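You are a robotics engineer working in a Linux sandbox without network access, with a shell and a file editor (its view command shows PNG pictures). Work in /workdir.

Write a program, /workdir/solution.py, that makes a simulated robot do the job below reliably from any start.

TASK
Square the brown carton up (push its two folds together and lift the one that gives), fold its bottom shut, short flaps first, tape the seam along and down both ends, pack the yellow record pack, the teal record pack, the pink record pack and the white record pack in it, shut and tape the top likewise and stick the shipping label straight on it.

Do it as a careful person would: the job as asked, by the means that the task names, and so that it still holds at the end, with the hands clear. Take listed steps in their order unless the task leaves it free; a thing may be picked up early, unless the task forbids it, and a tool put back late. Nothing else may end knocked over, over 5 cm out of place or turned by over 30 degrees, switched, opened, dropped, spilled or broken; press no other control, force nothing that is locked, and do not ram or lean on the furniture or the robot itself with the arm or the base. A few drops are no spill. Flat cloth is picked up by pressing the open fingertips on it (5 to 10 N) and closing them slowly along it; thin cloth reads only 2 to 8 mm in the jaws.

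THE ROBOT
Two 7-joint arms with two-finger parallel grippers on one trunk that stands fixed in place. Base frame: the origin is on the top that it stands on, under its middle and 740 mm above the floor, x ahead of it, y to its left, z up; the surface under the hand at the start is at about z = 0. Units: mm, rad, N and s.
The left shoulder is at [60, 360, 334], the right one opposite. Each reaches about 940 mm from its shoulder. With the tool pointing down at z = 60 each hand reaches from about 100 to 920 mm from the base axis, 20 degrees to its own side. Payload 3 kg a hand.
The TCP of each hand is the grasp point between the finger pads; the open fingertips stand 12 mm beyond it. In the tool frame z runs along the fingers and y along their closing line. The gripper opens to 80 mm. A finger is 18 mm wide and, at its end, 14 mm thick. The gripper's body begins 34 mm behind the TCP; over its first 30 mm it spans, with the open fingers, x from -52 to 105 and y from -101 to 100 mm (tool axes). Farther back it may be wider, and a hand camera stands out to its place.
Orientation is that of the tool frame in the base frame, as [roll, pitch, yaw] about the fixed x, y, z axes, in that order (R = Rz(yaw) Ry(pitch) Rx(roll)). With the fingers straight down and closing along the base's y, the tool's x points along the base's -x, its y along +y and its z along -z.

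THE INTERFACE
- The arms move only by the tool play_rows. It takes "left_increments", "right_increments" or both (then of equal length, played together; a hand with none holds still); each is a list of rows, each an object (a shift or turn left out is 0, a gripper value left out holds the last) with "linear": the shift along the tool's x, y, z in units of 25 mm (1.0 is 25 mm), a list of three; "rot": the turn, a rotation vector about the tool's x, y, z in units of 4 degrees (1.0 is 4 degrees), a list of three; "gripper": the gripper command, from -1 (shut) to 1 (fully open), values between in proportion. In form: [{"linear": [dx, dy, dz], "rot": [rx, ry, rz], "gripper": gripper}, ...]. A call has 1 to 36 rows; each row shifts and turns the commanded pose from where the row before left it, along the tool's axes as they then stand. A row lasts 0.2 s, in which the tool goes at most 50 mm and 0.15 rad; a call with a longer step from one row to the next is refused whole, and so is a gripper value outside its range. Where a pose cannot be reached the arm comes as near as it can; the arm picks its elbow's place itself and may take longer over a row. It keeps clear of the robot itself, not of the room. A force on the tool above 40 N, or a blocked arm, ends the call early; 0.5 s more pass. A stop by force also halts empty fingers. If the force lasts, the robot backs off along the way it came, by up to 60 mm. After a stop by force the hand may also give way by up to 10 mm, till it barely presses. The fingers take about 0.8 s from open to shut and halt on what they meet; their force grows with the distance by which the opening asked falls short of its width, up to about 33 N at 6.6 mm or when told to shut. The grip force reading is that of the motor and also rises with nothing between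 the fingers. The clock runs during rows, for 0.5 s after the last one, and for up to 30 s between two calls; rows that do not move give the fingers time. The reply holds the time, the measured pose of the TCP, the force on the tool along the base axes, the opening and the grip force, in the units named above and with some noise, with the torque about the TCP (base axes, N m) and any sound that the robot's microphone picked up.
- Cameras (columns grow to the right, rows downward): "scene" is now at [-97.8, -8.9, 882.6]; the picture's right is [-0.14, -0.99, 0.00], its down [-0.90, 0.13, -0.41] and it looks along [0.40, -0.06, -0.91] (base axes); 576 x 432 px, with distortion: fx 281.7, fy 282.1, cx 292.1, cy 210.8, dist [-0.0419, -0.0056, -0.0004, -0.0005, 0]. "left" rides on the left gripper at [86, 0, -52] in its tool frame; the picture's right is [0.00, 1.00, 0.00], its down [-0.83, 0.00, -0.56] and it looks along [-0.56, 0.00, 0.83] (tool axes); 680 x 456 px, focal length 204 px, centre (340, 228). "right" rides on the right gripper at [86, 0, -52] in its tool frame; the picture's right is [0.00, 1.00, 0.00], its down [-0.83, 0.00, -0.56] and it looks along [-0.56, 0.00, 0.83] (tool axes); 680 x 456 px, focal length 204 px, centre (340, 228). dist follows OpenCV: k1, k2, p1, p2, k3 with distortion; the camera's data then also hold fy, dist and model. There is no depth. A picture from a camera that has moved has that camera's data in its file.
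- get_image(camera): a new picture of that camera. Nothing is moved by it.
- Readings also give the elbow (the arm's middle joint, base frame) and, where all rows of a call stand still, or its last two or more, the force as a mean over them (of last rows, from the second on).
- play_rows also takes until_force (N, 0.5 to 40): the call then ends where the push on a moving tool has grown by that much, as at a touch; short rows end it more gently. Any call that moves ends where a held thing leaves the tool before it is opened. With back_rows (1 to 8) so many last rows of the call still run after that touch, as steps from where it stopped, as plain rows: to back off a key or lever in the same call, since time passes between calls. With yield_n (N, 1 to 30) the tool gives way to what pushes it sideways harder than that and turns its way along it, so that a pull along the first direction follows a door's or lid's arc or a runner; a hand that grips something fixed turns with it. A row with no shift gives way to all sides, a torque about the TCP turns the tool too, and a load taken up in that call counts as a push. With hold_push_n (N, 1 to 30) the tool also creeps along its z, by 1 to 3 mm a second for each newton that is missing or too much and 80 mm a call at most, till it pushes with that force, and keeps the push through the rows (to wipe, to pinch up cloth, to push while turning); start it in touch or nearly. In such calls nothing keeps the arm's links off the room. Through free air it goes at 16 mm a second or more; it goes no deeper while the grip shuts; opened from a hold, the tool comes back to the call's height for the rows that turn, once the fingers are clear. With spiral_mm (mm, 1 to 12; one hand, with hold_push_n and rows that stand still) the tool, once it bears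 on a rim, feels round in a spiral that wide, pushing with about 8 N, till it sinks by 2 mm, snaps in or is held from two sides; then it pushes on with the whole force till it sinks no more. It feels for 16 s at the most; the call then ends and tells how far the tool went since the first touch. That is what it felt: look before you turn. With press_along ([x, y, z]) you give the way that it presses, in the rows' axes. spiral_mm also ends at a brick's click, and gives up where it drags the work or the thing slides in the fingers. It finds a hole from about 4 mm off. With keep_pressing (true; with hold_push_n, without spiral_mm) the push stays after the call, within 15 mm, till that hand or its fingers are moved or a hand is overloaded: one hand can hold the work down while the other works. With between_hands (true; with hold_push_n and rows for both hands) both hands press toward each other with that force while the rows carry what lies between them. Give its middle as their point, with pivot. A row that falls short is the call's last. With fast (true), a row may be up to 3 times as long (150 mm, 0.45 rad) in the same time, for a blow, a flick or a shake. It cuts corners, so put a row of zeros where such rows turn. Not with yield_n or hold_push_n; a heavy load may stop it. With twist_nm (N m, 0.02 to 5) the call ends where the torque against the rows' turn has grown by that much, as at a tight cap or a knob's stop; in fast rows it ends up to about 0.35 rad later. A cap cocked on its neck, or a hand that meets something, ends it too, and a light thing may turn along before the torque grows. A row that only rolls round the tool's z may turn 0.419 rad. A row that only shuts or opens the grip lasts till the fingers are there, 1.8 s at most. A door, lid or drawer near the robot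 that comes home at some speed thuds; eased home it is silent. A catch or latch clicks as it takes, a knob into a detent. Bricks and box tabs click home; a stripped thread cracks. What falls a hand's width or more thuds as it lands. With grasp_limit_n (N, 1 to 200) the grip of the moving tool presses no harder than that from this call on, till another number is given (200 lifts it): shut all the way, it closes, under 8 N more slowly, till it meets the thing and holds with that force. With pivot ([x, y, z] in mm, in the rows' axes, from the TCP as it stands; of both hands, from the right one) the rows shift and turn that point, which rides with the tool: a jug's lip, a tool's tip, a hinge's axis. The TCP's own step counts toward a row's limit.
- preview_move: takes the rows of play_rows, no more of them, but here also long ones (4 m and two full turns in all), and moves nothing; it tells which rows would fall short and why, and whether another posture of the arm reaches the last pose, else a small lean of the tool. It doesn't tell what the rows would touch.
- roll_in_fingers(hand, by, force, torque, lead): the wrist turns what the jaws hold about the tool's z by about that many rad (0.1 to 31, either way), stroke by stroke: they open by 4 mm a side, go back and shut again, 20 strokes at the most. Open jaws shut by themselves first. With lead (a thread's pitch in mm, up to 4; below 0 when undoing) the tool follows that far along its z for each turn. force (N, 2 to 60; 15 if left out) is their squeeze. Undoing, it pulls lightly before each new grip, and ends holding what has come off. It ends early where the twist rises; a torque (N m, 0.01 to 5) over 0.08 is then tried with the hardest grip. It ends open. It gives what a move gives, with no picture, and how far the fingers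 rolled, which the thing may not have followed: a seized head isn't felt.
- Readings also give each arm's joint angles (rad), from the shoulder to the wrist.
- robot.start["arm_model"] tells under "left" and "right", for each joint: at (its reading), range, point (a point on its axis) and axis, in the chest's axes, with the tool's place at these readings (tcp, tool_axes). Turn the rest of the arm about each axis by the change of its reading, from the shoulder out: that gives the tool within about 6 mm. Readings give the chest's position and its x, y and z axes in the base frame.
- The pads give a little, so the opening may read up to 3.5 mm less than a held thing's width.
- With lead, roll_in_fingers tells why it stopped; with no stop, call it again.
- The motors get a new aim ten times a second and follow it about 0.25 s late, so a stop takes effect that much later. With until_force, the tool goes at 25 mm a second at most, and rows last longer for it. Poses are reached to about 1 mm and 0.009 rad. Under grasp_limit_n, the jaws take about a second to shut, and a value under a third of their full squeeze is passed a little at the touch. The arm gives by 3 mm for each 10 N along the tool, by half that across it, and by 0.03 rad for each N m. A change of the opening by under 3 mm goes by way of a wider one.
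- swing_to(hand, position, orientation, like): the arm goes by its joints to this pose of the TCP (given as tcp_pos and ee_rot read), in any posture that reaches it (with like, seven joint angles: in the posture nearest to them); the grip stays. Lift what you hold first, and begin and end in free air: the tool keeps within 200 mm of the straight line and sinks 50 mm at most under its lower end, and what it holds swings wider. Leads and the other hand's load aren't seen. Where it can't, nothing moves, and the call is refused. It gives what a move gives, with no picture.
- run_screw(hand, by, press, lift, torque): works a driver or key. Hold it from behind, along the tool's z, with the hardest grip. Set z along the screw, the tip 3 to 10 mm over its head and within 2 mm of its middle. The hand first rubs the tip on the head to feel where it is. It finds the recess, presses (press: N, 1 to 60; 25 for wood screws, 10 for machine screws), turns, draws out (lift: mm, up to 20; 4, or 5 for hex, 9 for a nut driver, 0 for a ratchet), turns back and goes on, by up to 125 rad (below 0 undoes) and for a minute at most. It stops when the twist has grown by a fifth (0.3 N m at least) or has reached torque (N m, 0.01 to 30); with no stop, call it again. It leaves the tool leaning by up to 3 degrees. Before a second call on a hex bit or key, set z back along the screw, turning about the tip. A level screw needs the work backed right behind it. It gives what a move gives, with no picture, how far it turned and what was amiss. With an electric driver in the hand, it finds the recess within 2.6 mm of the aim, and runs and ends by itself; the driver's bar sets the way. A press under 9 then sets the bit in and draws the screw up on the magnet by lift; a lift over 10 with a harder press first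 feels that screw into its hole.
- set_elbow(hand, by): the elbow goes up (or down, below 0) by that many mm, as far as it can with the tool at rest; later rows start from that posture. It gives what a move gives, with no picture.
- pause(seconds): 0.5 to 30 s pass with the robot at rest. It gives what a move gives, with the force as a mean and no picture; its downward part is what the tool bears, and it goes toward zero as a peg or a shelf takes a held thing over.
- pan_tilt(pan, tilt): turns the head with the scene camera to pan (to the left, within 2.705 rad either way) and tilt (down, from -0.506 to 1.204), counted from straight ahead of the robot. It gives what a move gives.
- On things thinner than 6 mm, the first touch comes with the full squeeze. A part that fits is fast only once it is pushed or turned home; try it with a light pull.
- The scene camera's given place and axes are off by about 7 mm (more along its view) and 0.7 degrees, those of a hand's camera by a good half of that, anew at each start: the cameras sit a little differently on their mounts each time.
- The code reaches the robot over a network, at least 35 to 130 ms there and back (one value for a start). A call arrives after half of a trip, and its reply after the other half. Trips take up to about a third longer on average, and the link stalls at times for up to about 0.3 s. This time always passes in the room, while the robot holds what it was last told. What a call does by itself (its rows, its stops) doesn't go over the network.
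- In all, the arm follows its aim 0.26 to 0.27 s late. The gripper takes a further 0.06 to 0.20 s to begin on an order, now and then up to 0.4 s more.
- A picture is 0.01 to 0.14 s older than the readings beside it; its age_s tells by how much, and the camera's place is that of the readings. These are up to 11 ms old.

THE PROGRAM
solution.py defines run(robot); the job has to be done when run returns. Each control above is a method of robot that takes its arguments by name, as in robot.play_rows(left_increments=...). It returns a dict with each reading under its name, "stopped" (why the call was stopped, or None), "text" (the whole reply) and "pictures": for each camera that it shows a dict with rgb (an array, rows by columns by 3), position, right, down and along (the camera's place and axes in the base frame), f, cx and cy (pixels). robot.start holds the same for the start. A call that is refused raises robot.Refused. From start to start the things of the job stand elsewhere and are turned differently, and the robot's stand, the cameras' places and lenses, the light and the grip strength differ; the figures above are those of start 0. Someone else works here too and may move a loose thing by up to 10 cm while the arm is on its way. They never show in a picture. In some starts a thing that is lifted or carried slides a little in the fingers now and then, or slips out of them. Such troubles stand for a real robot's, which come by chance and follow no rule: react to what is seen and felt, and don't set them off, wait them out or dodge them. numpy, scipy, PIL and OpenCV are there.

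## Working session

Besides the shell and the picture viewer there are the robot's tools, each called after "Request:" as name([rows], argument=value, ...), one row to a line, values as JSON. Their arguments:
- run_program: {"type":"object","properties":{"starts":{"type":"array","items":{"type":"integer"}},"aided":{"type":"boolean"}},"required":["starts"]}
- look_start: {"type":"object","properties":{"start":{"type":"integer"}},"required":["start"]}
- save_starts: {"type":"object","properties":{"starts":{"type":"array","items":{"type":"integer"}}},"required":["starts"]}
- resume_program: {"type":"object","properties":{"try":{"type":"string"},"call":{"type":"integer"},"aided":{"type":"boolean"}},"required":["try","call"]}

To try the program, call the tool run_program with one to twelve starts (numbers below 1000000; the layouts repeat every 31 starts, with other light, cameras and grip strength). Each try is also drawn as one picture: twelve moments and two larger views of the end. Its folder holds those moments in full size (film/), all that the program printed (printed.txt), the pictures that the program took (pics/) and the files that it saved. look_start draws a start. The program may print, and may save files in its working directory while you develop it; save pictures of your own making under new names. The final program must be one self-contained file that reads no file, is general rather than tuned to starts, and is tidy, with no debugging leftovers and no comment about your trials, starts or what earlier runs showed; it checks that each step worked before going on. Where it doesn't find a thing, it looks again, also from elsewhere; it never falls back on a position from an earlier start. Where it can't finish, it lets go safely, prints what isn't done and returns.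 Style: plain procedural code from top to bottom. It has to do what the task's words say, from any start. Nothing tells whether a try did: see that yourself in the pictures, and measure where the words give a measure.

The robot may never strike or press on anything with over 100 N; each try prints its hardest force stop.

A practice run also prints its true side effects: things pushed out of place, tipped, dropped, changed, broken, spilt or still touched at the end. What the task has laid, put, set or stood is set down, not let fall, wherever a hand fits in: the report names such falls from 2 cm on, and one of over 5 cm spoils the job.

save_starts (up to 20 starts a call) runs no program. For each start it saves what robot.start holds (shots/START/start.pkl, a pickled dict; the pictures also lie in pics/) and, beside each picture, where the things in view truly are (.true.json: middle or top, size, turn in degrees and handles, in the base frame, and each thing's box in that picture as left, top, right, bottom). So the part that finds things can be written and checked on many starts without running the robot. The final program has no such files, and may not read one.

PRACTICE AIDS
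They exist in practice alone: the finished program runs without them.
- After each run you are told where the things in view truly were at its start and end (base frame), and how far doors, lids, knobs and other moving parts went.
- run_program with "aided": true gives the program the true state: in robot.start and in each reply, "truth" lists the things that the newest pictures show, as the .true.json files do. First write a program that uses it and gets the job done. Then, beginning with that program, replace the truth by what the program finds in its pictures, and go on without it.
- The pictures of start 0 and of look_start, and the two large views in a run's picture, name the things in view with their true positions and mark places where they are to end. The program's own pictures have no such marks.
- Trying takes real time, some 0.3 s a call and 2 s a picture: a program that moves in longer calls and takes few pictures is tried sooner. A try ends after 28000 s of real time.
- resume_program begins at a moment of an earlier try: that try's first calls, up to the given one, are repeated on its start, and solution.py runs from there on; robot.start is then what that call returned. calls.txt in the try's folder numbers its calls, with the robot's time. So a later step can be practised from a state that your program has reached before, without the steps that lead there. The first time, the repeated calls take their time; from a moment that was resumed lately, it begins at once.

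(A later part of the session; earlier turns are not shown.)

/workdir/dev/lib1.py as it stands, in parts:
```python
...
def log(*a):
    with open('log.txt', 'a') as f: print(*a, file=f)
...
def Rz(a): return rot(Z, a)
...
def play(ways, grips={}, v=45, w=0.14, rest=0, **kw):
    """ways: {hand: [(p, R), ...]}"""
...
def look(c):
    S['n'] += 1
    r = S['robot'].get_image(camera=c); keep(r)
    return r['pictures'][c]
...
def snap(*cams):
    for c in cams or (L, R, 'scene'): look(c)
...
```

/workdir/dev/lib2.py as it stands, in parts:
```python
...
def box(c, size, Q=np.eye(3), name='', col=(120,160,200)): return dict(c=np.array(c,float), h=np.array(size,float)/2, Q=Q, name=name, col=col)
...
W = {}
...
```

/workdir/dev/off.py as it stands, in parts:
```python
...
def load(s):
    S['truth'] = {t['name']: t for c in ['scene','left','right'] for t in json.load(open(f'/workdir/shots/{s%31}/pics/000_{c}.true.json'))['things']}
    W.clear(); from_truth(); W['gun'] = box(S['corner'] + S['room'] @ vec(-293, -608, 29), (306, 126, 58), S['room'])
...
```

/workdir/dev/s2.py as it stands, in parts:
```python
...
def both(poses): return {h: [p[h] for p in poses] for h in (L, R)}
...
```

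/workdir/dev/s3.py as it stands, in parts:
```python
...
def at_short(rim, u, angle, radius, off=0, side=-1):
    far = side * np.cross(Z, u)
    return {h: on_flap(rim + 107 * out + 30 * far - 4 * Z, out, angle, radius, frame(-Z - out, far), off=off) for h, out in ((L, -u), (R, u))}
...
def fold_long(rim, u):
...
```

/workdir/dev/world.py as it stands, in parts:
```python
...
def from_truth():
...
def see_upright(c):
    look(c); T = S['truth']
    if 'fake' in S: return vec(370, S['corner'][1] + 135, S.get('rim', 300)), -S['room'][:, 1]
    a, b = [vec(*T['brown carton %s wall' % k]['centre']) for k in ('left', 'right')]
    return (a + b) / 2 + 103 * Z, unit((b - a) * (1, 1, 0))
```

```bash
cd /workdir/dev; cat lib1.py lib2.py
```

```text
import json, pickle
import numpy as np
import cv2
from scipy.spatial.transform import Rotation as Rot
np.set_printoptions(precision=1, suppress=True, linewidth=200)
L, R = 'left', 'right'
X, Y, Z = np.eye(3)
S = {}
def log(*a):
    with open('log.txt', 'a') as f: print(*a, file=f)
def unit(v):
    v = np.asarray(v, float); return v / np.linalg.norm(v)
def rot(axis, deg): return Rot.from_rotvec(unit(axis) * np.radians(deg)).as_matrix()
def Rz(a): return rot(Z, a)
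def Ry(a): return rot(Y, a)
def Rx(a): return rot(X, a)
def sin(a): return np.sin(np.radians(a))
def cos(a): return np.cos(np.radians(a))
def vec(*a): return np.array(a, float)
DOWN = np.diag([-1., 1., -1.])
def frame(z, x):
    z = unit(z); x = np.asarray(x, float); x = unit(x - z * (x @ z))
    return np.column_stack([x, np.cross(z, x), z])
def measured(h):
    r = S['r']
    return np.array(r[h + '_tcp_pos'], float), Rot.from_euler('xyz', r[h + '_ee_rot']).as_matrix()
def init(robot):
    S['robot'] = robot; S['n'] = 0; S['r'] = robot.start; S['truth'] = {'leaflet': dict(centre=[540,-180,133], yaw=-90), 'shipping label': dict(centre=[324,-470,75], yaw=-90)}
    if 'time_s' not in robot.start: note(robot.pause(seconds=0.5))
    S['aim'] = {h: measured(h) for h in (L, R)}
    keep(robot.start)
def keep(r):
    S['fresh'] = {t['name']: t for t in r.get('truth', [])}
    S['truth'].update(S['fresh'])
def note(r):
    S['r'] = r; S['n'] += 1; keep(r)
    return r
def aim(h): return S['aim'][h]
def force(h): return np.array(S['r'].get(h + '_mean force', S['r'][h + '_ft_force']))
def width(h): return S['r'][h + '_width']
def joints(h): return np.array(S['r'][h + '_joint angles'])
def state():
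    out = []
    for n, t in sorted(S['fresh'].items()):
        if n == 'brown carton' or ('gun' in n and S.get('gun')): out.append('%s %s y%d t%d' % (n.split()[-1], np.array(t['centre'], int), t['yaw'], t['tilt']))
        elif 'carton' in n and 'now' in t: out.append('%s=%.0f' % (''.join(w[0] for w in n.split()[2:]).replace('tf','T').replace('bf','B'), t['now'] + 0.))
    return ' '.join(out)
def show(tag='', hands=(L, R), q=False):
    r = S['r']
    log('#%d %s t=%.0f' % (S['n'], tag, r['time_s']), state())
    out = []
    for h in hands:
        p, Q = measured(h)
        out.append(' %s %s e%s F%s w%.0f' % (h[0], p.round().astype(int), p - aim(h)[0], force(h), width(h)) + (' q ' + ' '.join('%.2f' % a for a in joints(h)) if q else ''))
    if out: log('   ', ' '.join(' '.join(out).split()).replace('[ ', '['))
def interp(a, b, n):
    (p0, R0), (p1, R1) = a, b
    rv = Rot.from_matrix(R0.T @ R1).as_rotvec()
    return [(p0 + (np.asarray(p1) - p0) * k / n, R0 @ Rot.from_rotvec(rv * k / n).as_matrix()) for k in range(1, n + 1)]
def steps(a, b, v, w):
    return max(1, int(np.ceil(max(np.linalg.norm(np.asarray(b[0]) - a[0]) / v, Rot.from_matrix(a[1].T @ b[1]).magnitude() / w) - 1e-6)))
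def to_rows(start, path, grip=None):
    rows = []; p0, R0 = start
    for p, Q in path:
        row = {'linear': (R0.T @ (p - p0) / 25).tolist(), 'rot': (np.degrees(Rot.from_matrix(R0.T @ Q).as_rotvec()) / 4).tolist()}
        if grip is not None: row['gripper'] = grip / 40 - 1
        rows.append(row); p0, R0 = p, Q
    return rows
def play(ways, grips={}, v=45, w=0.14, rest=0, **kw):
    """ways: {hand: [(p, R), ...]}"""
    paths = {h: [aim(h)] for h in ways}
    for k in range(len(next(iter(ways.values())))):
        n = max(steps(paths[h][-1], ways[h][k], v, w) for h in ways)
        for h in ways: paths[h] += interp(paths[h][-1], ways[h][k], n)
    for h in ways: paths[h] += [paths[h][-1]] * rest
    N = len(paths[h])
    for i in range(1, N, 36):
        args = {h + '_increments': to_rows(aim(h), paths[h][i:i + 36], grips.get(h)) for h in ways}
        r = note(S['robot'].play_rows(**args, **kw))
        extra = [k for k in r if k not in KNOWN and 'allow' not in k and not k.startswith('stopped')]
        if extra: log('  #%d' % S['n'], {k: r[k] for k in extra})
        for h in ways: S['aim'][h] = paths[h][min(i + 35, N - 1)]
        if r['stopped']:
            if "row's line" in r['stopped']:
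                for h in ways:
                    fine = [f for a, b in zip(paths[h][i - 1:i + 35], paths[h][i:i + 36]) for f in interp(a, b, steps(a, b, .2, .01))]
                    S['aim'][h] = fine[np.argmin(np.linalg.norm(np.array([f[0] for f in fine]) - measured(h)[0], axis=1))]
            else:
                log('  #%d STOP' % S['n'], r['stopped'])
                for h in ways: S['aim'][h] = measured(h)
                if S.get('strict', True): show('stop', q=True); snap(); raise RuntimeError('stop')
            return False
        if any('out of reach' in k for k in r):
            for h in ways: S['aim'][h] = measured(h)
            show('SHORT', q=True); snap()
            raise RuntimeError('short')
        if 'hold_push_n' in kw or 'yield_n' in kw:
            for h in ways: S['aim'][h] = (measured(h)[0], aim(h)[1])
    return True
KNOWN = ['stops so far', 'stopped', 'text', 'time_s', 'chest position', 'chest axes', 'head pan, tilt', 'truth', 'pictures'] + [h + k for h in (L, R) for k in ('_tcp_pos', '_ee_rot', '_ft_force', '_wrist_torque', '_width', '_grasp_force', '_joint angles', '_elbow', '_mean force')]
def go(h, p=None, Q=None, grip=None, **kw):
    a = aim(h)
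    return play({h: [(a[0] if p is None else np.asarray(p, float), a[1] if Q is None else Q)]}, {h: grip}, **kw)
def shift(h, d, **kw): return go(h, aim(h)[0] + np.asarray(d, float), **kw)
def swing(h, p, Q, like=None):
    kw = {} if like is None else {'like': [float(a) for a in like]}
    r = note(S['robot'].swing_to(hand=h, position=[float(a) for a in p], orientation=Rot.from_matrix(Q).as_euler('xyz').tolist(), **kw))
    S['aim'][h] = (np.asarray(p, float), Q)
    if r['stopped']: log('  swing STOP', r['stopped']); S['aim'][h] = measured(h)
def pause(s): note(S['robot'].pause(seconds=s))
def look(c):
    S['n'] += 1
    r = S['robot'].get_image(camera=c); keep(r)
    return r['pictures'][c]
def cam_pose(eye, target, up):
    al = unit(np.asarray(target, float) - eye); dn = -np.asarray(up, float); dn = unit(dn - al * (dn @ al))
    x = -0.826 * dn - 0.563 * al; z = -0.563 * dn + 0.826 * al
    Q = frame(z, x)
    return np.asarray(eye, float) - Q @ np.array([86, 0, -52.]), Q
def true_flat():
    t = S['truth']['brown carton inside']; u = Rz(t['yaw']) @ X; v = np.cross(Z, u)
    return vec(*t['top'][:2], 0) + 96.5 * v - 105 * u, u, v
def snap(*cams):
    for c in cams or (L, R, 'scene'): look(c)
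def settle(*hands):
    want = {h: [aim(h)] for h in hands}
    for h in hands: S['aim'][h] = measured(h)
    play(want)
def run(robot):
    init(robot)
    try: main(robot)
    except RuntimeError as e: log('ABORT', e)
    except Exception:
        import traceback; log(traceback.format_exc()[-900:])
LO = np.array([-2.862,-1.728,-2.862,0.105,-2.862,-0.576,-3.648]); HI = np.array([2.862,1.728,2.862,3.037,2.862,3.124,2.077])
SH = {L: vec(60,360,334), R: vec(60,-360,334)}; SG = {L: -1, R: 1}
def rz(a):
    a=np.asarray(a,float);c,s=np.cos(a),np.sin(a);o=np.zeros_like(a);return np.stack([c,-s,o,s,c,o,o,o,o+1],-1).reshape(a.shape+(3,3))
def ry(a):
    a=np.asarray(a,float);c,s=np.cos(a),np.sin(a);o=np.zeros_like(a);return np.stack([c,o,s,o,o+1,o,-s,o,c],-1).reshape(a.shape+(3,3))
def chain(h, q):
    """origins (...,7,3) and axes (...,7,3,3) of the seven links; the last is the tool"""
    q = np.asarray(q, float); M = []; m = np.eye(3)
    for k in range(7):
        m = m @ (ry(q[..., k]) if k % 2 else rz(SG[h] * q[..., k])); M.append(m)
    E = SH[h] + M[2] @ vec(82.5, 0, 316); W = E + M[3] @ vec(-82.5, 0, 384); s = SH[h] + 0 * E
    return np.stack([s, s, s, E, W, W, W + M[5] @ vec(-88, 0, 207)], -2), np.stack(M, -3)
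def wrap(a): return (a+np.pi)%(2*np.pi)-np.pi
def ik(h,p,Q,n=115,margin=0.):
    g=SG[h]; q7=np.linspace(LO[6],HI[6],n); R6=Q@rz(-g*q7); W=p-R6@vec(-88,0,207)
    d=np.einsum('nji,nj->ni',R6,SH[h]-W); D2=(d**2).sum(1); l1=np.hypot(82.5,316); l2=np.hypot(82.5,384)
    out=[]
    with np.errstate(invalid='ignore'):
        q4=np.arccos((D2-l1*l1-l2*l2)/(2*l1*l2))+np.arctan2(82.5,316)+np.arctan2(82.5,384)
        d4=vec(82.5,0,-384)-ry(-q4)@vec(82.5,0,316)
        for s in (1,-1):
            q6=wrap(-np.arctan2(d[:,0],d[:,2])+s*np.arccos(d4[:,2]/np.hypot(d[:,0],d[:,2]))-1.3)+1.3
            e=np.einsum('nij,nj->ni',ry(q6),d); q5=wrap(np.arctan2(0,d4[:,0])-np.arctan2(e[:,1],e[:,0]))
            R3=R6@ry(-q6)@rz(-q5)@ry(-q4)
            for t in (1,-1):
                q2=t*np.arccos(np.clip(R3[:,2,2],-1,1)); q1=np.arctan2(t*R3[:,1,2],t*R3[:,0,2]); q3=np.arctan2(t*R3[:,2,1],-t*R3[:,2,0])
                out.append(np.stack([g*q1,q2,g*q3,q4,g*q5,q6,q7],1))
    q=np.vstack(out); return q[((q>=LO+margin)&(q<=HI-margin)).all(1)]
def follow(h, q, p, Q):
    for _ in range(3):
        O, M = chain(h, q)
        axes = np.where(np.arange(7)[:, None] % 2, M[..., 1], SG[h] * M[..., 2])
        J = np.concatenate([np.cross(axes, O[:, 6:] - O) / 1000, axes], -1)
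        e = np.hstack([(p - O[:, 6]) / 1000, np.cross(M[:, 6], Q, axis=-2).sum(-1) / 2])
        q = q + (J @ np.linalg.solve(J.swapaxes(1, 2) @ J + 1e-5 * np.eye(6), e[..., None]))[..., 0]
    return q
def seg(link, a, b, r, n): return [(link, *p, r) for p in np.linspace(a, b, n)]
def body(w=80):
    s = seg(6, (0, w/2+7, 3), (0, w/2+16, -30), 9, 3) + seg(6, (0, -w/2-7, 3), (0, -w/2-16, -30), 9, 3)
    s += seg(6, (0,-82,-54), (0,82,-54), 21, 7) + seg(6, (0,-80,-90), (0,80,-90), 22, 5) + [(6,0,0,-85,32), (6,-36,0,-65,21), (6,93,0,-66,20), (6,60,0,-87,8), (6,-45,45,-138,24)]
    s += seg(6, (0,0,-135), (0,0,-255), 46, 4)
    s += seg(4, (0,-5,0), (0,75,0), 50, 3) + seg(4, (0,85,-50), (0,60,-160), 32, 3) + seg(4, (0,0,-200), (0,0,-310), 56, 3)
    s += seg(3, (0,-55,0), (0,55,0), 58, 3) + seg(2, (0,0,250), (0,0,90), 58, 3) + seg(0, (0,-65,0), (0,65,0), 60, 3) + seg(0, (0,0,-100), (0,0,-300), 62, 4)
    return np.array(s)
NF, NH, NW = 6, 27, 30
def balls(h, q, w=80):
    O, M = chain(h, q); b = body(w); k = b[:, 0].astype(int)
    return O[..., k, :] + (M[..., k, :, :] @ b[:, 1:4, None])[..., 0], b[:, 4]
def box(c, size, Q=np.eye(3), name='', col=(120,160,200)): return dict(c=np.array(c,float), h=np.array(size,float)/2, Q=Q, name=name, col=col)
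def gap(c, r, b):
    d = np.abs((c - b['c']) @ b['Q']) - b['h']
    return np.linalg.norm(np.maximum(d, 0), axis=-1) + np.minimum(d.max(-1), 0) - r
def apart(c, r, c2, r2): return (np.linalg.norm(c[..., :, None, :] - c2[..., None, :, :], axis=-1) - r[:, None] - r2).min((-1, -2))
def dense(way):
    out = [way[0]]
    for b in way[1:]: out += interp(out[-1], b, steps(out[-1], b, 25, .12))
    return out
def trace(h, q, way):
    out = [np.atleast_2d(q)]
    for p, Q in dense(way)[1:]: out.append(follow(h, out[-1], p, Q))
    return np.array(out)
POST = [box((0, 0, 450), (50, 50, 900), name='post', col=(60,60,60)), box((0, 0, 25), (110, 110, 50), name='foot', col=(60,60,60)), box((0, 0, 75), (190, 46, 30), name='bracket', col=(60,60,60))]
W = {}
def room(skip=()):
    return POST + [box((300,-150,-20),(900,1600,40),name='table',col=(200,220,230))] + [dict(b, name=n) for n, b in W.items() if n not in skip]
def rate(h, T, boxes=(), mate=None):
    lim = np.minimum(T - LO, HI - T).min((0, 2)); c, r = balls(h, T)
    lim = np.where(np.abs(np.diff(T, axis=0, prepend=T[:1])).max((0, 2)) < .5, lim, -1)
    env = np.min([gap(c[..., k:-4, :], r[k:-4], b).min((0, 2)) for k, some in ((NH, room()), (NW + 3, boxes)) for b in some], 0)
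    own = apart(c[..., :NW, :], r[:NW], c[..., -10:, :], r[-10:]).min(0)
    c2, r2 = balls(other(h), np.zeros(7) if mate is None else mate); k = -4 if mate is None else NF
    env = np.minimum(env, apart(c[..., NH:-4, :], r[NH:-4], c2[k:], r2[k:]).min(0))
    inward = (SG[h] * (chain(h, T)[0][..., 3, 1] - SH[h][1])).max(0)
    hand = min((gap(c[:, np.argmax(lim), NF:NH], r[NF:NH], b).min(), b['name']) for b in room())
    S['rated'] = hand, lim, env, own, inward
    return np.exp(-hand[0] / 3) + np.exp(-np.maximum(lim, -1) / .04) + np.exp(-env / 12) + np.exp(-own / 12) + np.exp((.55 - T[..., 3].min(0).clip(0)) / .08) + (np.maximum(inward - 60, 0) / 400) ** 2
def choose(h, way, boxes=(), near=None, say=True, mate=None):
    qs = ik(h, *way[0], n=230, margin=.02); keep = []
    for q in qs:
        if all(np.abs(q - k).max() > .12 for k in keep): keep.append(q)
    if not keep: return np.inf, None
    T = trace(h, np.array(keep), way)
    cost = rate(h, T, boxes, mate) + .05 * np.linalg.norm(T[0] - (vec(0, 0, 0, 2.3, 0, 1.2, -.8) if near is None else near), axis=1)
    k = np.argmin(cost); hand, lim, env, own, inward = S['rated']
    if say: log('   choose', h, 'cost %.2f' % cost[k], 'hand %.0f %s' % hand, 'lim %.2f env %.0f own %.0f in %.0f' % (lim[k], env[k], own[k], inward[k]), ' '.join('%.1f' % a for a in T[0, k]), '->', ' '.join('%.1f' % a for a in T[-1, k]))
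    return cost[k], T[:, k]
def other(h): return L if h == R else R
def clearance(h, q, boxes):
    c, r = balls(h, q); c2, r2 = balls(other(h), joints(other(h)))
    base = c[..., -10:, :], r[-10:]; tool = c[..., :NW, :], r[:NW]; c, r = c[..., :-7, :], r[:-7]
    load = S.get('load', {}).get(h)
    if load is not None:
        O, M = chain(h, q); p = O[..., 6:, :] + load[:, :3] @ M[..., 6, :, :].swapaxes(-1, -2)
        c, r = np.concatenate([c, p], -2), np.r_[r, load[:, 3]]; tool = np.concatenate([tool[0], p], -2), np.r_[tool[1], load[:, 3]]
    return np.min([gap(c, r, b).min(-1) for b in boxes] + [apart(c, r, c2, r2), apart(*tool, *base)], 0)
def route(h, goal, boxes):
    start = joints(h); ends = clearance(h, np.array([start, goal]), boxes); rng = np.random.default_rng(0)
    def free(a, b):
        q = np.linspace(a, b, int(np.abs(b - a).max() / .06) + 2)
        need = np.minimum(30, np.minimum(ends[0] - 3 + 25 * np.linalg.norm(q - start, axis=1), ends[1] - 3 + 25 * np.linalg.norm(q - goal, axis=1)))
        return all((clearance(h, q[k::4], boxes) >= need[k::4]).all() for k in range(min(4, len(q))))
    if free(start, goal): return [start, goal]
    via = np.clip(start + (goal - start) * rng.uniform(0, 1, (600, 1)) + rng.normal(0, 1, (600, 7)) * np.linspace(.15, 1, 600)[:, None], LO + .1, HI - .1)
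    via = via[clearance(h, via, boxes) > 45]; via = via[np.argsort(np.linalg.norm(via - start, axis=1) + np.linalg.norm(via - goal, axis=1))]
    firsts, lasts = [], []
    for q in via:
        a, b = free(start, q), free(q, goal)
        if a and b: return [start, q, goal]
        for p, k in [(q, k) for k in lasts[:4] if a] + [(p, q) for p in firsts[:4] if b]:
            if free(p, k): return [start, p, k, goal]
        firsts += [q] * a; lasts += [q] * b
    raise RuntimeError('no route %s' % ends)
def legs(h, a, b):
    p = chain(h, np.linspace(a, b, 20))[0][:, 6]
    if np.linalg.norm(p - np.linspace(p[0], p[-1], 20), axis=1).max() < 160 and p[:, 2].min() > min(p[0, 2], p[-1, 2]) - 35: return [b]
    return legs(h, a, (a + b) / 2) + legs(h, (a + b) / 2, b)
def tool(h, q):
    O, M = chain(h, q)
    return O[..., 6, :], M[..., 6, :, :]
def swing_q(h, q, depth=0):
    O, M = chain(h, q)
    try: swing(h, O[6], M[6], q)
    except S['robot'].Refused as e:
        log('   refused', e, np.round(q, 2).tolist())
        if depth == 3: raise RuntimeError('refused')
        swing_q(h, (joints(h) + q) / 2, depth + 1); swing_q(h, q, depth + 1)
    if np.abs(joints(h) - q).max() > .15: log('   swing missed', np.round(joints(h) - q, 2).tolist())
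def travel(h, goal, boxes=()):
    path = route(h, goal, room() + list(boxes))
    qs = [q for a, b in zip(path, path[1:]) for q in legs(h, a, b)]
    for q in qs: swing_q(h, q)
    if len(qs) > 1: log('   route', len(path), len(qs))
def best(h, ways, boxes=(), near=None, mate=None):
    cost, T, way = min(((*choose(h, way, boxes, near, mate=mate), way) for way in ways), key=lambda o: o[0])
    if cost > 3: raise RuntimeError('no posture')
    return way, T
def hop(h, *ways, boxes=(), near=None, mate=None):
    way, T = best(h, ways, boxes, near, mate)
    travel(h, T[0], boxes)
    return way
```

```bash
cd /workdir/dev; cat world.py gun.py s1.py s2.py s3.py s4.py e1.py b.sh res.sh off.py
```

```text
PACKS = ('yellow', 'teal', 'pink', 'white')
def from_truth():
    for n, t in S['truth'].items():
        if 'centre' not in t or 'yaw' not in t: continue
        Q = Rz(t['yaw']); c = vec(*t['centre'])
        if 'record pack' in n: W[n.split()[0]] = box(c, (184, 32, 184), Q)
        if n == 'shipping label' and 'feeder' not in W: W['feeder'] = box(c + Q @ vec(0, 26, -37.5), (120, 118, 75), Q)
        if n == 'red tape gun' and t['tilt'] < 5: W['gun'] = box(c, (306, 126, 58), Q)
        if n == 'leaflet':
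            W['leaflet'] = box(c, (420, 6, 320), Q @ Rx(-35)); W['wall'] = box(c + Q @ vec(0, 150, 300), (2000, 100, 1500), Q, col=None)
            S['corner'], S['room'] = c + Q @ vec(-210, -96.5, -c[2]), Rz(t['yaw'] + 90)
def see_pack(h, name):
    look(h); from_truth(); return W[name]
def see_flat(c):
    look(c)
    if S.get('fake') == 2: A, u = flat_goal(); return A, u, np.cross(Z, u)
    return true_flat()
def see_lying(c):
    look(c)
    if 'fake' in S: A, u = flat_goal(); return A + 114 * u + 94 * Z, Rz(azimuth(u))
    t = S['truth']['brown carton']; Q = Rz(t['yaw']); th = 180 - S['truth']['brown carton back wall']['now']
    return vec(*t['centre'][:2], 94) + 90 * cos(th) * Q[:, 0], Q
def see_upright(c):
    look(c); T = S['truth']
    if 'fake' in S: return vec(370, S['corner'][1] + 135, S.get('rim', 300)), -S['room'][:, 1]
    a, b = [vec(*T['brown carton %s wall' % k]['centre']) for k in ('left', 'right')]
    return (a + b) / 2 + 103 * Z, unit((b - a) * (1, 1, 0))
LAM = 33
GP = vec(-42, -17, 7); GQ = frame(vec(sin(LAM), 0, -cos(LAM)), X); ROLLER = vec(141, -51, 0)
def gunhand(rp, G): return rp + G @ (GP - ROLLER), G @ GQ
def use(s, phi):
    u = -Z * cos(phi) - s * sin(phi); v = -s * cos(phi) + Z * sin(phi)
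    return np.column_stack([u, v, np.cross(u, v)])
GUNLOAD = np.array([[*GQ.T @ (vec(*p) - GP), r] for *p, r in [(141,-51,0,32), (100,-25,0,35), (36,9,0,60), (-90,-17,0,20), (-140,-17,0,20)]])
def down(x): return frame(-Z, x)
def azimuth(d): return np.degrees(np.arctan2(d[1], d[0]))
def turn(a): return (a + 180) % 360 - 180
def pack_grip(b):
    x = b['Q'][:, 0]
    return vec(*b['c'][:2], 172), down(x * np.sign(x @ (SH[R] - b['c'])))
def free_spot(name):
    """A place on the right of the table where a pack can stand out of the way."""
    face = np.array([(u, 0, 40) for u in np.linspace(-80, 80, 9)]); best = None
    for yaw in (90, 60, 120, 0):
        Q = S['room'] @ Rz(yaw)
        c = S['corner'] + np.array([(x, y, 0) for x in range(-200, 100, 4) for y in range(-780, -600, 10)]) @ S['room'].T
        pts = c[:, None] + face @ Q.T
        ok = np.all([gap(pts, 16, b).min(1) > (27 if b['name'] in PACKS else 15) for b in room((name,)) if b['name'] != 'table'], 0)
        ok &= (gap(c, 125, W['wall']) > 0) & (np.linalg.norm((c - SH[R])[:, :2], axis=1) > 360)
        if ok.any(): return box(c[ok][np.argmax(c[ok] @ vec(1, -1.5, 0))] + 92 * Z, (184, 32, 184), Q)
    raise RuntimeError('no free spot')
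PACKLOAD = np.array([(x, 0, z, 24) for x in (-74, -25, 25, 74) for z in (10, 60, 110, 154)])
def lifted(p): return vec(max(p[0], 290), p[1], 392)
def take_pack(name, onward):
    p, Q = pack_grip(W[name])
    hop(R, [(p + 110 * Z, Q), (p, Q), (p + 20 * Z, Q), (lifted(p), Q), onward], mate=joints(L))
    p, Q = pack_grip(see_pack(R, name))
    go(R, p + 45 * Z, Q, grip=46, rest=1); go(R, p, v=20)
    go(R, grip=0); show('grip ' + name, (R,))
    del W[name]; S['truth'].pop(name + ' record pack'); S['load'] = {R: PACKLOAD}
    play({R: [(p + 20 * Z, Q), (lifted(p), Q), onward]}); show('lift', (R,), True)
def smoothest(h, ways):
    costs = [rate(h, trace(h, joints(h), [aim(h)] + way), mate=joints(other(h)))[0] for way in ways]
    return min(costs), ways[np.argmin(costs)]
def park(name):
    goal = free_spot(name); take_pack(name, (vec(400, -120, 400), down(Rz(-120) @ X))); p, Q = pack_grip(goal)
    spin = turn(azimuth(Q[:, 0]) + 120) % 180
    ways = [[(vec(430, -480, 400), Rz(a / 2) @ aim(R)[1]), (p + 220 * Z, Rz(a) @ aim(R)[1]), (p + 6 * Z, Rz(a) @ aim(R)[1])] for a in (spin - 180, spin)]
    if smoothest(R, ways)[0] > .2: note(S['robot'].set_elbow(hand=R, by=400))
    cost, way = smoothest(R, ways); log('   cost %.2f' % cost)
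    play({R: way}); show('over', (R,), True)
    shift(R, -12 * Z, v=1.5, until_force=4); show('down', (R,))
    go(R, grip=44); S['load'] = {}; shift(R, 70 * Z); W[name] = goal
REST = {L: vec(-1.4, -.1, 0, 2.1, 0, 1.15, -.6), R: vec(-.9, -.5, 0, 2.2, 0, 1.4, -.6)}
def clear_table():
    from_truth()
    travel(L, REST[L])
    hop(R, [cam_pose(vec(330, -640, 400), vec(230, -620, 0), -X)]); look(R); from_truth()
    for name in sorted(PACKS, key=lambda n: -W[n]['c'][0]): park(name)
def drag_ways(A, u, goal, u2):
    spin = turn(azimuth(u2) - azimuth(u)); v2 = np.cross(Z, u2); mid, end = A + 195 * u, goal + 195 * u2
    half = 197 * (cos(spin) + abs(sin(spin)))
    def before(p, half): return p + v2 * min(0, (S['corner'] - p) @ v2 - half - 5)
    first = before(mid - (half - 150) * u2, half); second = before(end, 197)
    steps = [(mid, 0), (first, 0), ((2 * first + second) / 3, spin / 2), ((first + 2 * second) / 3, spin), (second, spin), (end, spin)]
    way = []
    for p, a in steps:
        p = p + Rz(a) @ (-110 * u + 80 * np.cross(Z, u)); Q = rot(Rz(a) @ u, -np.clip((450 - p[0]) / 3.5, 0, 40)) @ down(Rz(a - 90) @ u)
        way.append((p + 12 * Z - Q @ vec(-9, 0, 12), Q))
    return [[(way[0][0] + 80 * Z, way[0][1])] + way]
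def flat_goal():
    u = -S['room'][:, 1]; v = S['room'][:, 0]; A = S['corner'] - 465 * u
    return A + v * (355 - A[0]) / v[0], u
def drag():
    A, u, v = see_flat('scene')
    way = hop(L, *drag_ways(A, u, *flat_goal()), mate=joints(R))
    go(L, way[1][0] + 10 * Z, grip=80); shift(L, -20 * Z, v=1.5, until_force=3); show('touch', (L,))
    z = aim(L)[0][2] - 3.5
    go(L, vec(*way[1][0][:2], z), rest=2); show('press', (L,))
    for p, Q in way[2:]:
        go(L, vec(*p[:2], z), Q, v=25, w=.05); show('drag', (L,))
    shift(L, 100 * Z); log(see_flat(L), flat_goal())
EDGE = vec(-9, 0, 11.5)
def both(poses): return {h: [p[h] for p in poses] for h in (L, R)}
def at_folds(B, u, alpha, beta, push, rise=0):
    """Hand poses with a fingertip edge in each fold, the front wall raised by alpha and the right wall by beta about their crease B."""
    spare = max(0, 1 - (alpha + beta) / 90); out = {}
    for h, side, long, low, up, lean in ((L, -u, 210, alpha, beta, 8), (R, u, 180, beta, alpha, 12)):
        lean = min(up + lean * spare, 45, 24 + 1.6 * low)
        Q = frame(-Z * cos(lean) - side * sin(lean), side)
        tip = B + long * (cos(low) * side + sin(low) * Z) - push * side + (rise - .7) * Z
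        out[h] = tip - Q @ EDGE, Q
    return out
def opening(theta): return np.interp(theta, (12, 40, 134), (0, 18, 62)), theta - np.interp(theta, (12, 40, 134), (0, 18, 62))
def pinch(u): return (force(R) - force(L)) @ u / 2
def close_in(u, d, **kw): return play({L: [(aim(L)[0] + d * u, aim(L)[1])], R: [(aim(R)[0] - d * u, aim(R)[1])]}, **kw)
def square():
    A, u, v = see_flat('scene'); B = A + 210 * u + 20 * v + 4 * Z
    bend = [(*opening(t), np.interp(t, (10, 35, 90, 134), (7, 2.5, 1.5, -2))) for t in (2, 4, 7, 10, 13, 17, 22, 28, 35, 45, 55, 65, 78, 90, 102, 114, 125, 134)]
    bend += [(52, 66, -1), (40, 64, 0), (28, 66, 0), (17, 72, 0), (7, 78, 0)]
    plan = both([at_folds(B, u, 0, 2, -12, 60), at_folds(B, u, 0, 2, -12)] + [at_folds(B, u, *k) for k in bend])
    for h in (L, R): hop(h, plan[h])
    play(both([at_folds(B, u, 0, 2, -12, 12)]), {L: 0, R: 0}); settle(L, R)
    want = at_folds(B, u, 0, 2, -9); play(both([want]), v=4, rest=2); show('down')
    close_in(u, 22, until_force=5, v=1.5); show('touch')
    bias = {h: (aim(h)[0] - at_folds(B, u, 0, 2, 0)[h][0]) @ u * u + (aim(h)[0] - measured(h)[0]) * Z for h in (L, R)}; log(bias)
    def shifted(*k): return {h: (p + bias[h], Q) for h, (p, Q) in at_folds(B, u, *k).items()}
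    play(both([shifted(0, 2, -2), shifted(0, 2, 7)]), v=2, rest=2); show('push'); log([measured(h)[0] + measured(h)[1] @ EDGE for h in (L, R)])
    for a, b in ((1, 4), (4, 7), (7, 10), (10, 14), (14, 18), (18, 21), (21, 23)):
        play(both([shifted(*k) for k in bend[a:b]]), v=4 if a < 5 else 10, w=.05, rest=2); show(bend[b - 1])
        if b in (4, 14, 18, 23): look('scene')
    play({L: [(aim(L)[0] - 12 * u - 8 * Z, aim(L)[1])], R: [(aim(R)[0] + 15 * u + 5 * Z, aim(R)[1])]}, v=3); show('off')
    play({L: [(aim(L)[0] - 70 * u + 60 * Z, aim(L)[1])], R: [(aim(R)[0] + 60 * u + 20 * Z, aim(R)[1])]}, {L: 80, R: 80}); show('away')
def at_walls(c, Q, half):
    """Hand poses with the open fingertips on the two end walls of a carton at c with axes Q."""
    x = Q @ unit(S['camera side'])
    return {h: (c - s * (half + 12) * Q[:, 0], frame(s * Q[:, 0], x)) for h, s in ((L, 1), (R, -1))}
def low_point(Q): return np.abs(Q[2]) @ vec(109, 197, 94)
def stand_up():
    c, Q = see_lying('scene'); u = Q[:, 0]; S['camera side'] = vec(0, -1, 1)
    goal = S['corner'] + S['room'] @ vec(0, 135, 0); goal[0] = 370; spin = turn(azimuth(-S['room'][:, 1]) - azimuth(u))
    poses = [(c, Q), (c + 12 * Z, Q)]
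    for a in range(0, 91, 15):
        P = Rz(spin) @ rot(u, -a) @ Q; poses.append((goal + (low_point(P) + 12) * Z, P))
    plan = both([at_walls(c + 40 * Z, Q, 160), at_walls(c, Q, 128)] + [at_walls(*k, 109) for k in poses])
    for h in (L, R):
        way, T = best(h, [plan[h]], [box(p, (218, 394, 188), P) for p, P in poses[2:]], joints(h)); travel(h, T[0], [box(c, (230, 394, 188), Q)])
    play(both([at_walls(c, Q, 128)]), rest=1); show('near')
    half = 106
    play(both([at_walls(c, Q, half)]), v=3, rest=2); show('pinch')
    play(both([at_walls(*k, half) for k in poses[1:3]]), v=25, rest=2); show('moved')
    play(both([at_walls(*k, half) for k in poses[3:]]), v=25, w=.1, rest=2); show('rolled', q=True)
    play(both([at_walls(poses[-1][0] - 12 * Z, poses[-1][1], half)]), v=3, rest=2); show('down')
    close_in(u, -25, v=5); show('open')
def touching(point, normal, Q, opening=0):
    """Pose in which the fingertips, centred on point, just touch the plane through it."""
    return point - 12 * Q[:, 2] + normal * (9 * abs(normal @ Q[:, 0]) + (opening / 2 + 14) * abs(normal @ Q[:, 1])), Q
def on_flap(hinge, out, angle, radius, Q, opening=0, off=0):
    along = Z * cos(angle) - out * sin(angle); normal = out * cos(angle) + Z * sin(angle)
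    return touching(hinge + radius * along + (2 + off) * normal, normal, Q, opening)
def at_short(rim, u, angle, radius, off=0, side=-1):
    far = side * np.cross(Z, u)
    return {h: on_flap(rim + 107 * out + 30 * far - 4 * Z, out, angle, radius, frame(-Z - out, far), off=off) for h, out in ((L, -u), (R, u))}
def carton(rim, u, flaps=92): return box(vec(*rim[:2], (rim[2] + flaps) / 2), (220, 190, rim[2] + flaps), Rz(azimuth(u)), 'carton')
def holding_short(rim, u, height):
    far = np.cross(Z, u)
    return touching(rim - 68 * far + (height - 2) * Z, Z, frame(-Z * cos(19) - far * sin(19), -far), 80)
def at_long(h, rim, u, angle, off=0, back=0):
    """The right hand works the far flap, the left one the near flap, each with one finger from its own end."""
    end = SG[h] * u; out = np.cross(Z, end); Q = frame(-Z * cos(60) - end * sin(60), end)
    along = Z * cos(angle) - out * sin(angle); normal = out * cos(angle) + Z * sin(angle)
    corner = rim + 91.5 * out + (84 + back) * end + np.interp(angle, (0, 90), (62, 70)) * along + (2 + off) * normal
    return corner - 22 * out - Q @ vec(9, 0, 12), Q
def fold_short(rim, u):
    way = both([at_short(rim, u, 0, 60, 50), at_short(rim, u, 0, 60, 5)] + [at_short(rim, u, a, 55) for a in range(15, 96, 10)])
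    for h in (L, R): hop(h, way[h], boxes=[carton(rim, u)])
    play({h: way[h][1:2] for h in way}, {L: 0, R: 0}, v=10); play({h: way[h][2:] for h in way}, v=7); show('short')
    play(both([at_short(rim, u, 50, 58), at_short(rim, u, 20, 70, 60)]), v=20)
def fold_long(rim, u):
    hop(R, [at_long(R, rim, u, 0, 12, 50)] + [at_long(R, rim, u, a) for a in (0, 45, 90)], boxes=[carton(rim, u)]); go(R, grip=44)
    hop(L, [holding_short(rim, u, k) for k in (125, 0)], boxes=[carton(rim, u)], mate=joints(R))
    go(L, *holding_short(rim, u, 60), grip=80, v=15); go(L, *holding_short(rim, u, 0), v=8, rest=2); show('hold')
    play({R: [at_long(R, rim, u, 0, 12)]}, v=15)
    for a in (0, 30, 60):
        play({R: [at_long(R, rim, u, a + k) for k in (0, 10, 20, 30)]}, v=7, rest=3); show(a + 30)
    snap('scene')
    go(R, *at_long(R, rim, u, 90, -2)); go(L, *holding_short(rim, u, 125), v=25); show('out')
    hop(L, [at_long(L, rim, u, 0, 12, 50)] + [at_long(L, rim, u, a) for a in (0, 45, 90)], boxes=[carton(rim, u)], mate=joints(R)); go(L, grip=44)
    play({L: [at_long(L, rim, u, 0, 12)]}, v=15)
    for a in (0, 30, 60):
        play({L: [at_long(L, rim, u, a + k) for k in (0, 10, 20, 30)]}, v=7, rest=3); show(a + 30)
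    go(R, *at_long(R, rim, u, 90, 60, 60), v=20); show('shut')
def gun_rest():
    b = W['gun']; return b['c'] + b['Q'] @ ROLLER, b['Q']
def take_gun():
    p, G = gun_rest(); S['gun rest'] = p, G; del W['gun']
    way = hop(R, [gunhand(p + k * Z, G) for k in (90, 0, 130)]); go(R, grip=50); settle(R)
    go(R, *way[1], v=15); go(R, grip=0); show('gun', (R,), True)
    go(R, *way[2], v=25); S['load'] = {R: GUNLOAD}
def on_seam(rim, s, along, height, phi): return gunhand(rim + along * s + height * Z, use(s, phi))
def main(robot):
    rim, u = see_upright('scene'); from_truth()
    way = both([at_short(rim, u, 0, 60, 50), at_short(rim, u, 0, 60, 5)] + [at_short(rim, u, a, 55) for a in (30, 60, 90)])
    for h in (L, R): hop(h, way[h], boxes=[carton(rim, u)])
    play(both([at_short(rim, u, 0, 60, 5)]), {L: 0, R: 0}, v=10); show('ready', q=True)
    for a in (15, 30, 45, 60, 75, 90, 97):
        play(both([at_short(rim, u, a, 55)]), v=6, rest=6); show(a)
    snap()
    for k in range(3): pause(8); show('dwell')
    for a in (85, 70, 55, 40, 20):
        play(both([at_short(rim, u, a, 55)]), v=6, rest=6); show(a)
    for k in range(2): pause(10); show('free')
    snap()
cd /workdir/dev; cat lib1.py lib2.py world.py gun.py s[0-9].py "$@" > ../solution.py; date +%T
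#!/bin/bash
# res.sh N cols scale : log of the last run and a montage of its last N pictures
cd $(/workdir/dev/last.sh); pwd; date +%T; cat log.txt; tail -1 calls.txt
python3 /workdir/dev/mont.py /tmp/m.png ${2:-3} ${3:-0.7} $(ls pics/*.png | sort -V | tail -n ${1:-3})
import json, sys
sys.path.insert(0, "/workdir/dev")
for f in ['lib1', 'lib2', 'world', 'gun'] + ['s%d' % k for k in range(1, 9)]:
    try: exec(open('/workdir/dev/%s.py' % f).read())
    except FileNotFoundError: pass
log = print
from model import draw as _draw
def load(s):
    S['truth'] = {t['name']: t for c in ['scene','left','right'] for t in json.load(open(f'/workdir/shots/{s%31}/pics/000_{c}.true.json'))['things']}
    W.clear(); from_truth(); W['gun'] = box(S['corner'] + S['room'] @ vec(-293, -608, 29), (306, 126, 58), S['room'])
def nopacks():
    for n in PACKS: W.pop(n, None)
def views(items, out='/tmp/m.png', vs=((0, 90), (20, 25), (180, 15)), sc=.42):
    rows = []
    for qs, boxes in items:
        sp = [np.column_stack(balls(h, q)) for h, q in qs.items()]
        rows.append(np.hstack([_draw(sp, [b for b in boxes if b['name'] != 'post'], az, el, c=(250, -50, 250), sc=sc, size=(500, 380)) for az, el in vs]))
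    cv2.imwrite(out, np.vstack(rows))
exec(open('/workdir/dev/fake.py').read())
```

```bash
cd /workdir/dev; cat > r25.py <<'E'
def resume25():
    look('scene'); from_truth()
    for n, (x, y, a) in dict(white=(512,-750,90), pink=(452,-750,90), teal=(392,-750,90), yellow=(513,-609,0)).items(): W[n] = box((x, y, 92), (184, 32, 184), Rz(a))
    W['gun'] = box((158, -598, 29), (306, 126, 58), Rz(-2))
E
cat > e1.py <<'E'
def main(robot):
    resume25(); rim, u = see_upright('scene'); log(rim, u)
    play(both([at_short(rim, u, 20, 70, 60)]), v=20)
    fold_long(rim, u); snap()
E
./b.sh r25.py e1.py; cat fake.py; python3 - <<'E'
import json
for t in json.load(open('/workdir/shots/25/pics/000_right.true.json'))['things']:
    if 'gun' in t['name'] or 'tape' in t['name']: print(t)
E
grep -i gun /workdir/runs/026*/*.txt | head
```

```text
14:27:23
class Fake:
    """Kinematic stand-in for the robot, for offline checks."""
    class Refused(Exception): pass
    def __init__(s, n):
        r = pickle.load(open(f'/workdir/shots/{n%31}/start.pkl', 'rb')); s.q = {h: np.array(r[h + '_joint angles']) for h in (L, R)}; s.w = {L: 80., R: 80.}; s.t = 0; s.hist = []
        s.start = s.reply(); s.worst = {}
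    def reply(s):
        r = dict(time_s=s.t, stopped=None)
        for h in (L, R):
            O, M = chain(h, s.q[h]); r.update({h + '_tcp_pos': O[6], h + '_ee_rot': Rot.from_matrix(M[6]).as_euler('xyz'), h + '_ft_force': [0, 0, 0], h + '_wrist_torque': [0, 0, 0], h + '_width': s.w[h], h + '_joint angles': s.q[h]})
        return r
    def check(s):
        B = {h: balls(h, s.q[h], s.w[h]) for h in (L, R)}; v = {'arms': apart(*B[L], *B[R])}
        for h in (L, R):
            c, r = B[h]; v['lim' + h[0]] = np.minimum(s.q[h] - LO, HI - s.q[h]).min() * 100; v['own' + h[0]] = apart(c[:NW], r[:NW], c[-10:], r[-10:])
            for b in room(): v[h[0] + ':' + b['name']] = gap(c[NF:-4], r[NF:-4], b).min()
        ld = S['load'].get(R)
        if ld is not None:
            p, Q = tool(R, s.q[R]); c = p + ld[:, :3] @ Q.T
            if ld is PACKLOAD: v['30-tilt'] = 30 - np.degrees(np.arccos(min(1, -Q[2, 2])))
            for b in room():
                if b['name'] != 'table': v['load:' + b['name']] = gap(c, ld[:, 3], b).min() + 8
            v['load:L'] = apart(c, ld[:, 3], *B[L])
        for k in v: s.worst[k] = min(s.worst.get(k, 1e9), v[k])
    def report(s):
        out = ' '.join('%s=%.0f' % kv for kv in s.worst.items() if kv[1] < 15); s.worst = {}; return out
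    def play_rows(s, **kw):
        hs = [h for h in (L, R) if h + '_increments' in kw]; P = {}
        for h in hs: O, M = chain(h, s.q[h]); P[h] = O[6], M[6]
        for k in range(len(kw[hs[0] + '_increments'])):
            for h in hs:
                row = kw[h + '_increments'][k]; p, Q = P[h]; g = .5 if 'until_force' in kw else 1
                new = p + Q @ vec(*row['linear']) * 25, Q @ Rot.from_rotvec(np.radians(vec(*row['rot']) * 4)).as_matrix()
                s.q[h] = trace(h, s.q[h], [P[h], new])[-1, 0]; P[h] = new
                if 'gripper' in row: s.w[h] = 40 * row['gripper'] + 40
            s.t += .2
            if k % 2 == 0: s.check()
        s.t += .6; s.check(); s.hist.append((dict(s.q), room())); return s.reply()
    def swing_to(s, hand, position, orientation, like):
        for q in np.linspace(s.q[hand], like, 9)[1:]: s.q[hand] = q; s.check()
        s.t += 2.5; s.hist.append((dict(s.q), room())); return s.reply()
    def set_elbow(s, hand, by):
        h = hand; p, Q = tool(h, s.q[h])
        for _ in range(60):
            qs = ik(h, p, Q, n=600, margin=.05); qs = qs[np.abs(qs - s.q[h]).max(1) < .25]
            if len(qs): s.q[h] = qs[np.argmax(chain(h, qs)[0][:, 3, 2])]
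        s.t += 3; s.check(); return s.reply()
    def pause(s, seconds): return s.reply()
    def get_image(s, camera): return {'pictures': {camera: None}}
def fake(n):
    f = Fake(n); init(f); load(n); S['load'] = {}; return f
def quiet():
    global log
    log = lambda *a: None
/workdir/runs/026_start25/log.txt:{'name': 'red tape gun', 'centre': [158.0, -598.0, 29.0], 'size': [307.0, 125.0, 58.0], 'yaw': -2.0, 'tilt': 0, 'foot_top_z': [0.0, 58.0], 'handles': [[63.0, -612.0, 29.0]]}
/workdir/runs/026_start25/log.txt:#7 grip t=13 bB=0 bT=0 bw=178 rw=2 gun [ 158 -598   29] y-2 t0
/workdir/runs/026_start25/log.txt:#10 lift t=16 bB=0 bT=0 bw=178 rw=2 gun [ 155 -598  129] y-2 t0
/workdir/runs/026_start25/log.txt:#12 up t=21 gun [ 329 -699  257] y-118 t90
/workdir/runs/026_start25/log.txt:#16 touch t=29 bT=0 bw=178 fT=0 lT=0 gun [ 328 -701  154] y-110 t90
/workdir/runs/026_start25/log.txt:#17 press t=31 bT=0 bw=178 fT=0 lT=0 gun [ 328 -702  153] y-37 t90
/workdir/runs/026_start25/log.txt:#20 pull t=32 bT=0 bw=178 fT=0 lT=0 gun [ 344 -700  153] y-16 t90
/workdir/runs/026_start25/log.txt:#22 pull t=34 bT=0 bw=178 fT=0 lT=0 gun [ 358 -700  153] y-17 t90
/workdir/runs/026_start25/log.txt:#24 pull t=36 bT=0 bw=178 fT=0 lT=0 gun [ 373 -700  153] y-28 t90
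/workdir/runs/026_start25/log.txt:#26 pull t=38 bT=0 bw=178 fT=0 lT=0 gun [ 389 -700  153] y-9 t90
```

Request:
resume_program(try="036_start25", call=132, aided=true)

```text
start 25: the program ran to its end; ended at 308 s after 28 calls; force stops 0; side effects: ds carton left bottom is still touched; ds carton front bottom is still touched; picture: runs/037_start25/film.png
truly, at the start (base frame, mm): yellow record pack middle [139.0, 155.0, 92.0], turned -88.0 degrees; brown carton inside top [117.0, -90.0, 94.0], turned -90.0 degrees; teal record pack middle [219.0, 159.0, 92.0], turned -91.0 degrees; pink record pack middle [299.0, 155.0, 92.0], turned -90.0 degrees; white record pack middle [379.0, 159.0, 92.0], turned -92.0 degrees; shipping label middle [324.0, -470.0, 75.0], turned -90.0 degrees; leaflet middle [540.0, -180.0, 133.0], turned -90.0 degrees; brown carton back top flap middle [363.0, -270.0, 12.0], turned to 0.0 degrees (shut 90.0, open 0.0); brown carton front top flap middle [363.0, -90.0, 2.0], turned to 0.0 degrees (shut 90.0, open 0.0); brown carton left top flap middle [359.0, -75.0, 9.0], turned to 0.0 degrees (shut 90.0, open 0.0); label feeder middle [350.0, -470.0, 38.0], turned -90.0 degrees; brown carton back wall middle [214.0, -270.0, 12.0], turned to 178.0 degrees (shut 90.0, open 0.0)
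truly, at the end (base frame, mm): brown carton middle [326.0, 178.0, 196.0], turned -109.0 degrees; yellow record pack middle [513.0, -609.0, 92.0], turned 180.0 degrees; brown carton inside top [413.0, 146.0, 293.0], turned -109.0 degrees; teal record pack middle [391.0, -750.0, 92.0], turned 90.0 degrees; pink record pack middle [452.0, -748.0, 92.0], turned 90.0 degrees; shipping label middle [324.0, -470.0, 75.0], turned -90.0 degrees; brown carton left bottom flap middle [435.0, 206.0, 297.0], turned to 88.8 degrees (shut 90.0, open 0.0); brown carton front bottom flap middle [327.0, 175.0, 345.0], turned to 1.3 degrees (shut 90.0, open 0.0); brown carton right bottom flap middle [392.0, 91.0, 297.0], turned to 86.0 degrees (shut 90.0, open 0.0); brown carton left wall middle [449.0, 251.0, 197.0], turned to 91.7 degrees (shut 90.0, open 0.0); brown carton back bottom flap middle [468.0, 132.0, 328.0], turned to 50.1 degrees (shut 90.0, open 0.0); brown carton right wall middle [379.0, 49.0, 194.0], turned to 91.7 degrees (shut 90.0, open 0.0); brown carton back wall middle [501.0, 123.0, 195.0], turned to 88.3 degrees (shut 90.0, open 0.0); brown carton front top flap middle [326.0, 180.0, 47.0], turned to -1.1 degrees (shut 90.0, open 0.0); brown carton right top flap middle [380.0, 53.0, 49.0], turned to 1.7 degrees (shut 90.0, open 0.0); leaflet middle [543.0, -184.0, 133.0], turned -90.0 degrees
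truly, parts that move: brown carton back top flap turns from 90 (shut) to 0 (open) degrees: 0 at the start, -1.2 to 8.7 on the way, 3.7 at the end; brown carton front top flap turns from 90 (shut) to 0 (open) degrees: 0 at the start, -2.7 to 3.3 on the way, -1.1 at the end; brown carton left top flap turns from 90 (shut) to 0 (open) degrees: 0 at the start, 0 to 0 on the way, 0 at the end; brown carton back wall turns from 90 (shut) to 0 (open) degrees: 178 at the start, 88 to 178 on the way, 88.3 at the end; brown carton left wall turns from 90 (shut) to 0 (open) degrees: 88.1 at the start, 87.7 to 92 on the way, 91.7 at the end; brown carton right wall turns from 90 (shut) to 0 (open) degrees: 88.1 at the start, 87.7 to 92 on the way, 91.7 at the end; brown carton left bottom flap turns from 90 (shut) to 0 (open) degrees: 0 at the start, 0 to 95 on the way, 88.8 at the end; brown carton right bottom flap turns from 90 (shut) to 0 (open) degrees: 0.3 at the start, 0.3 to 93.9 on the way, 86 at the end
```

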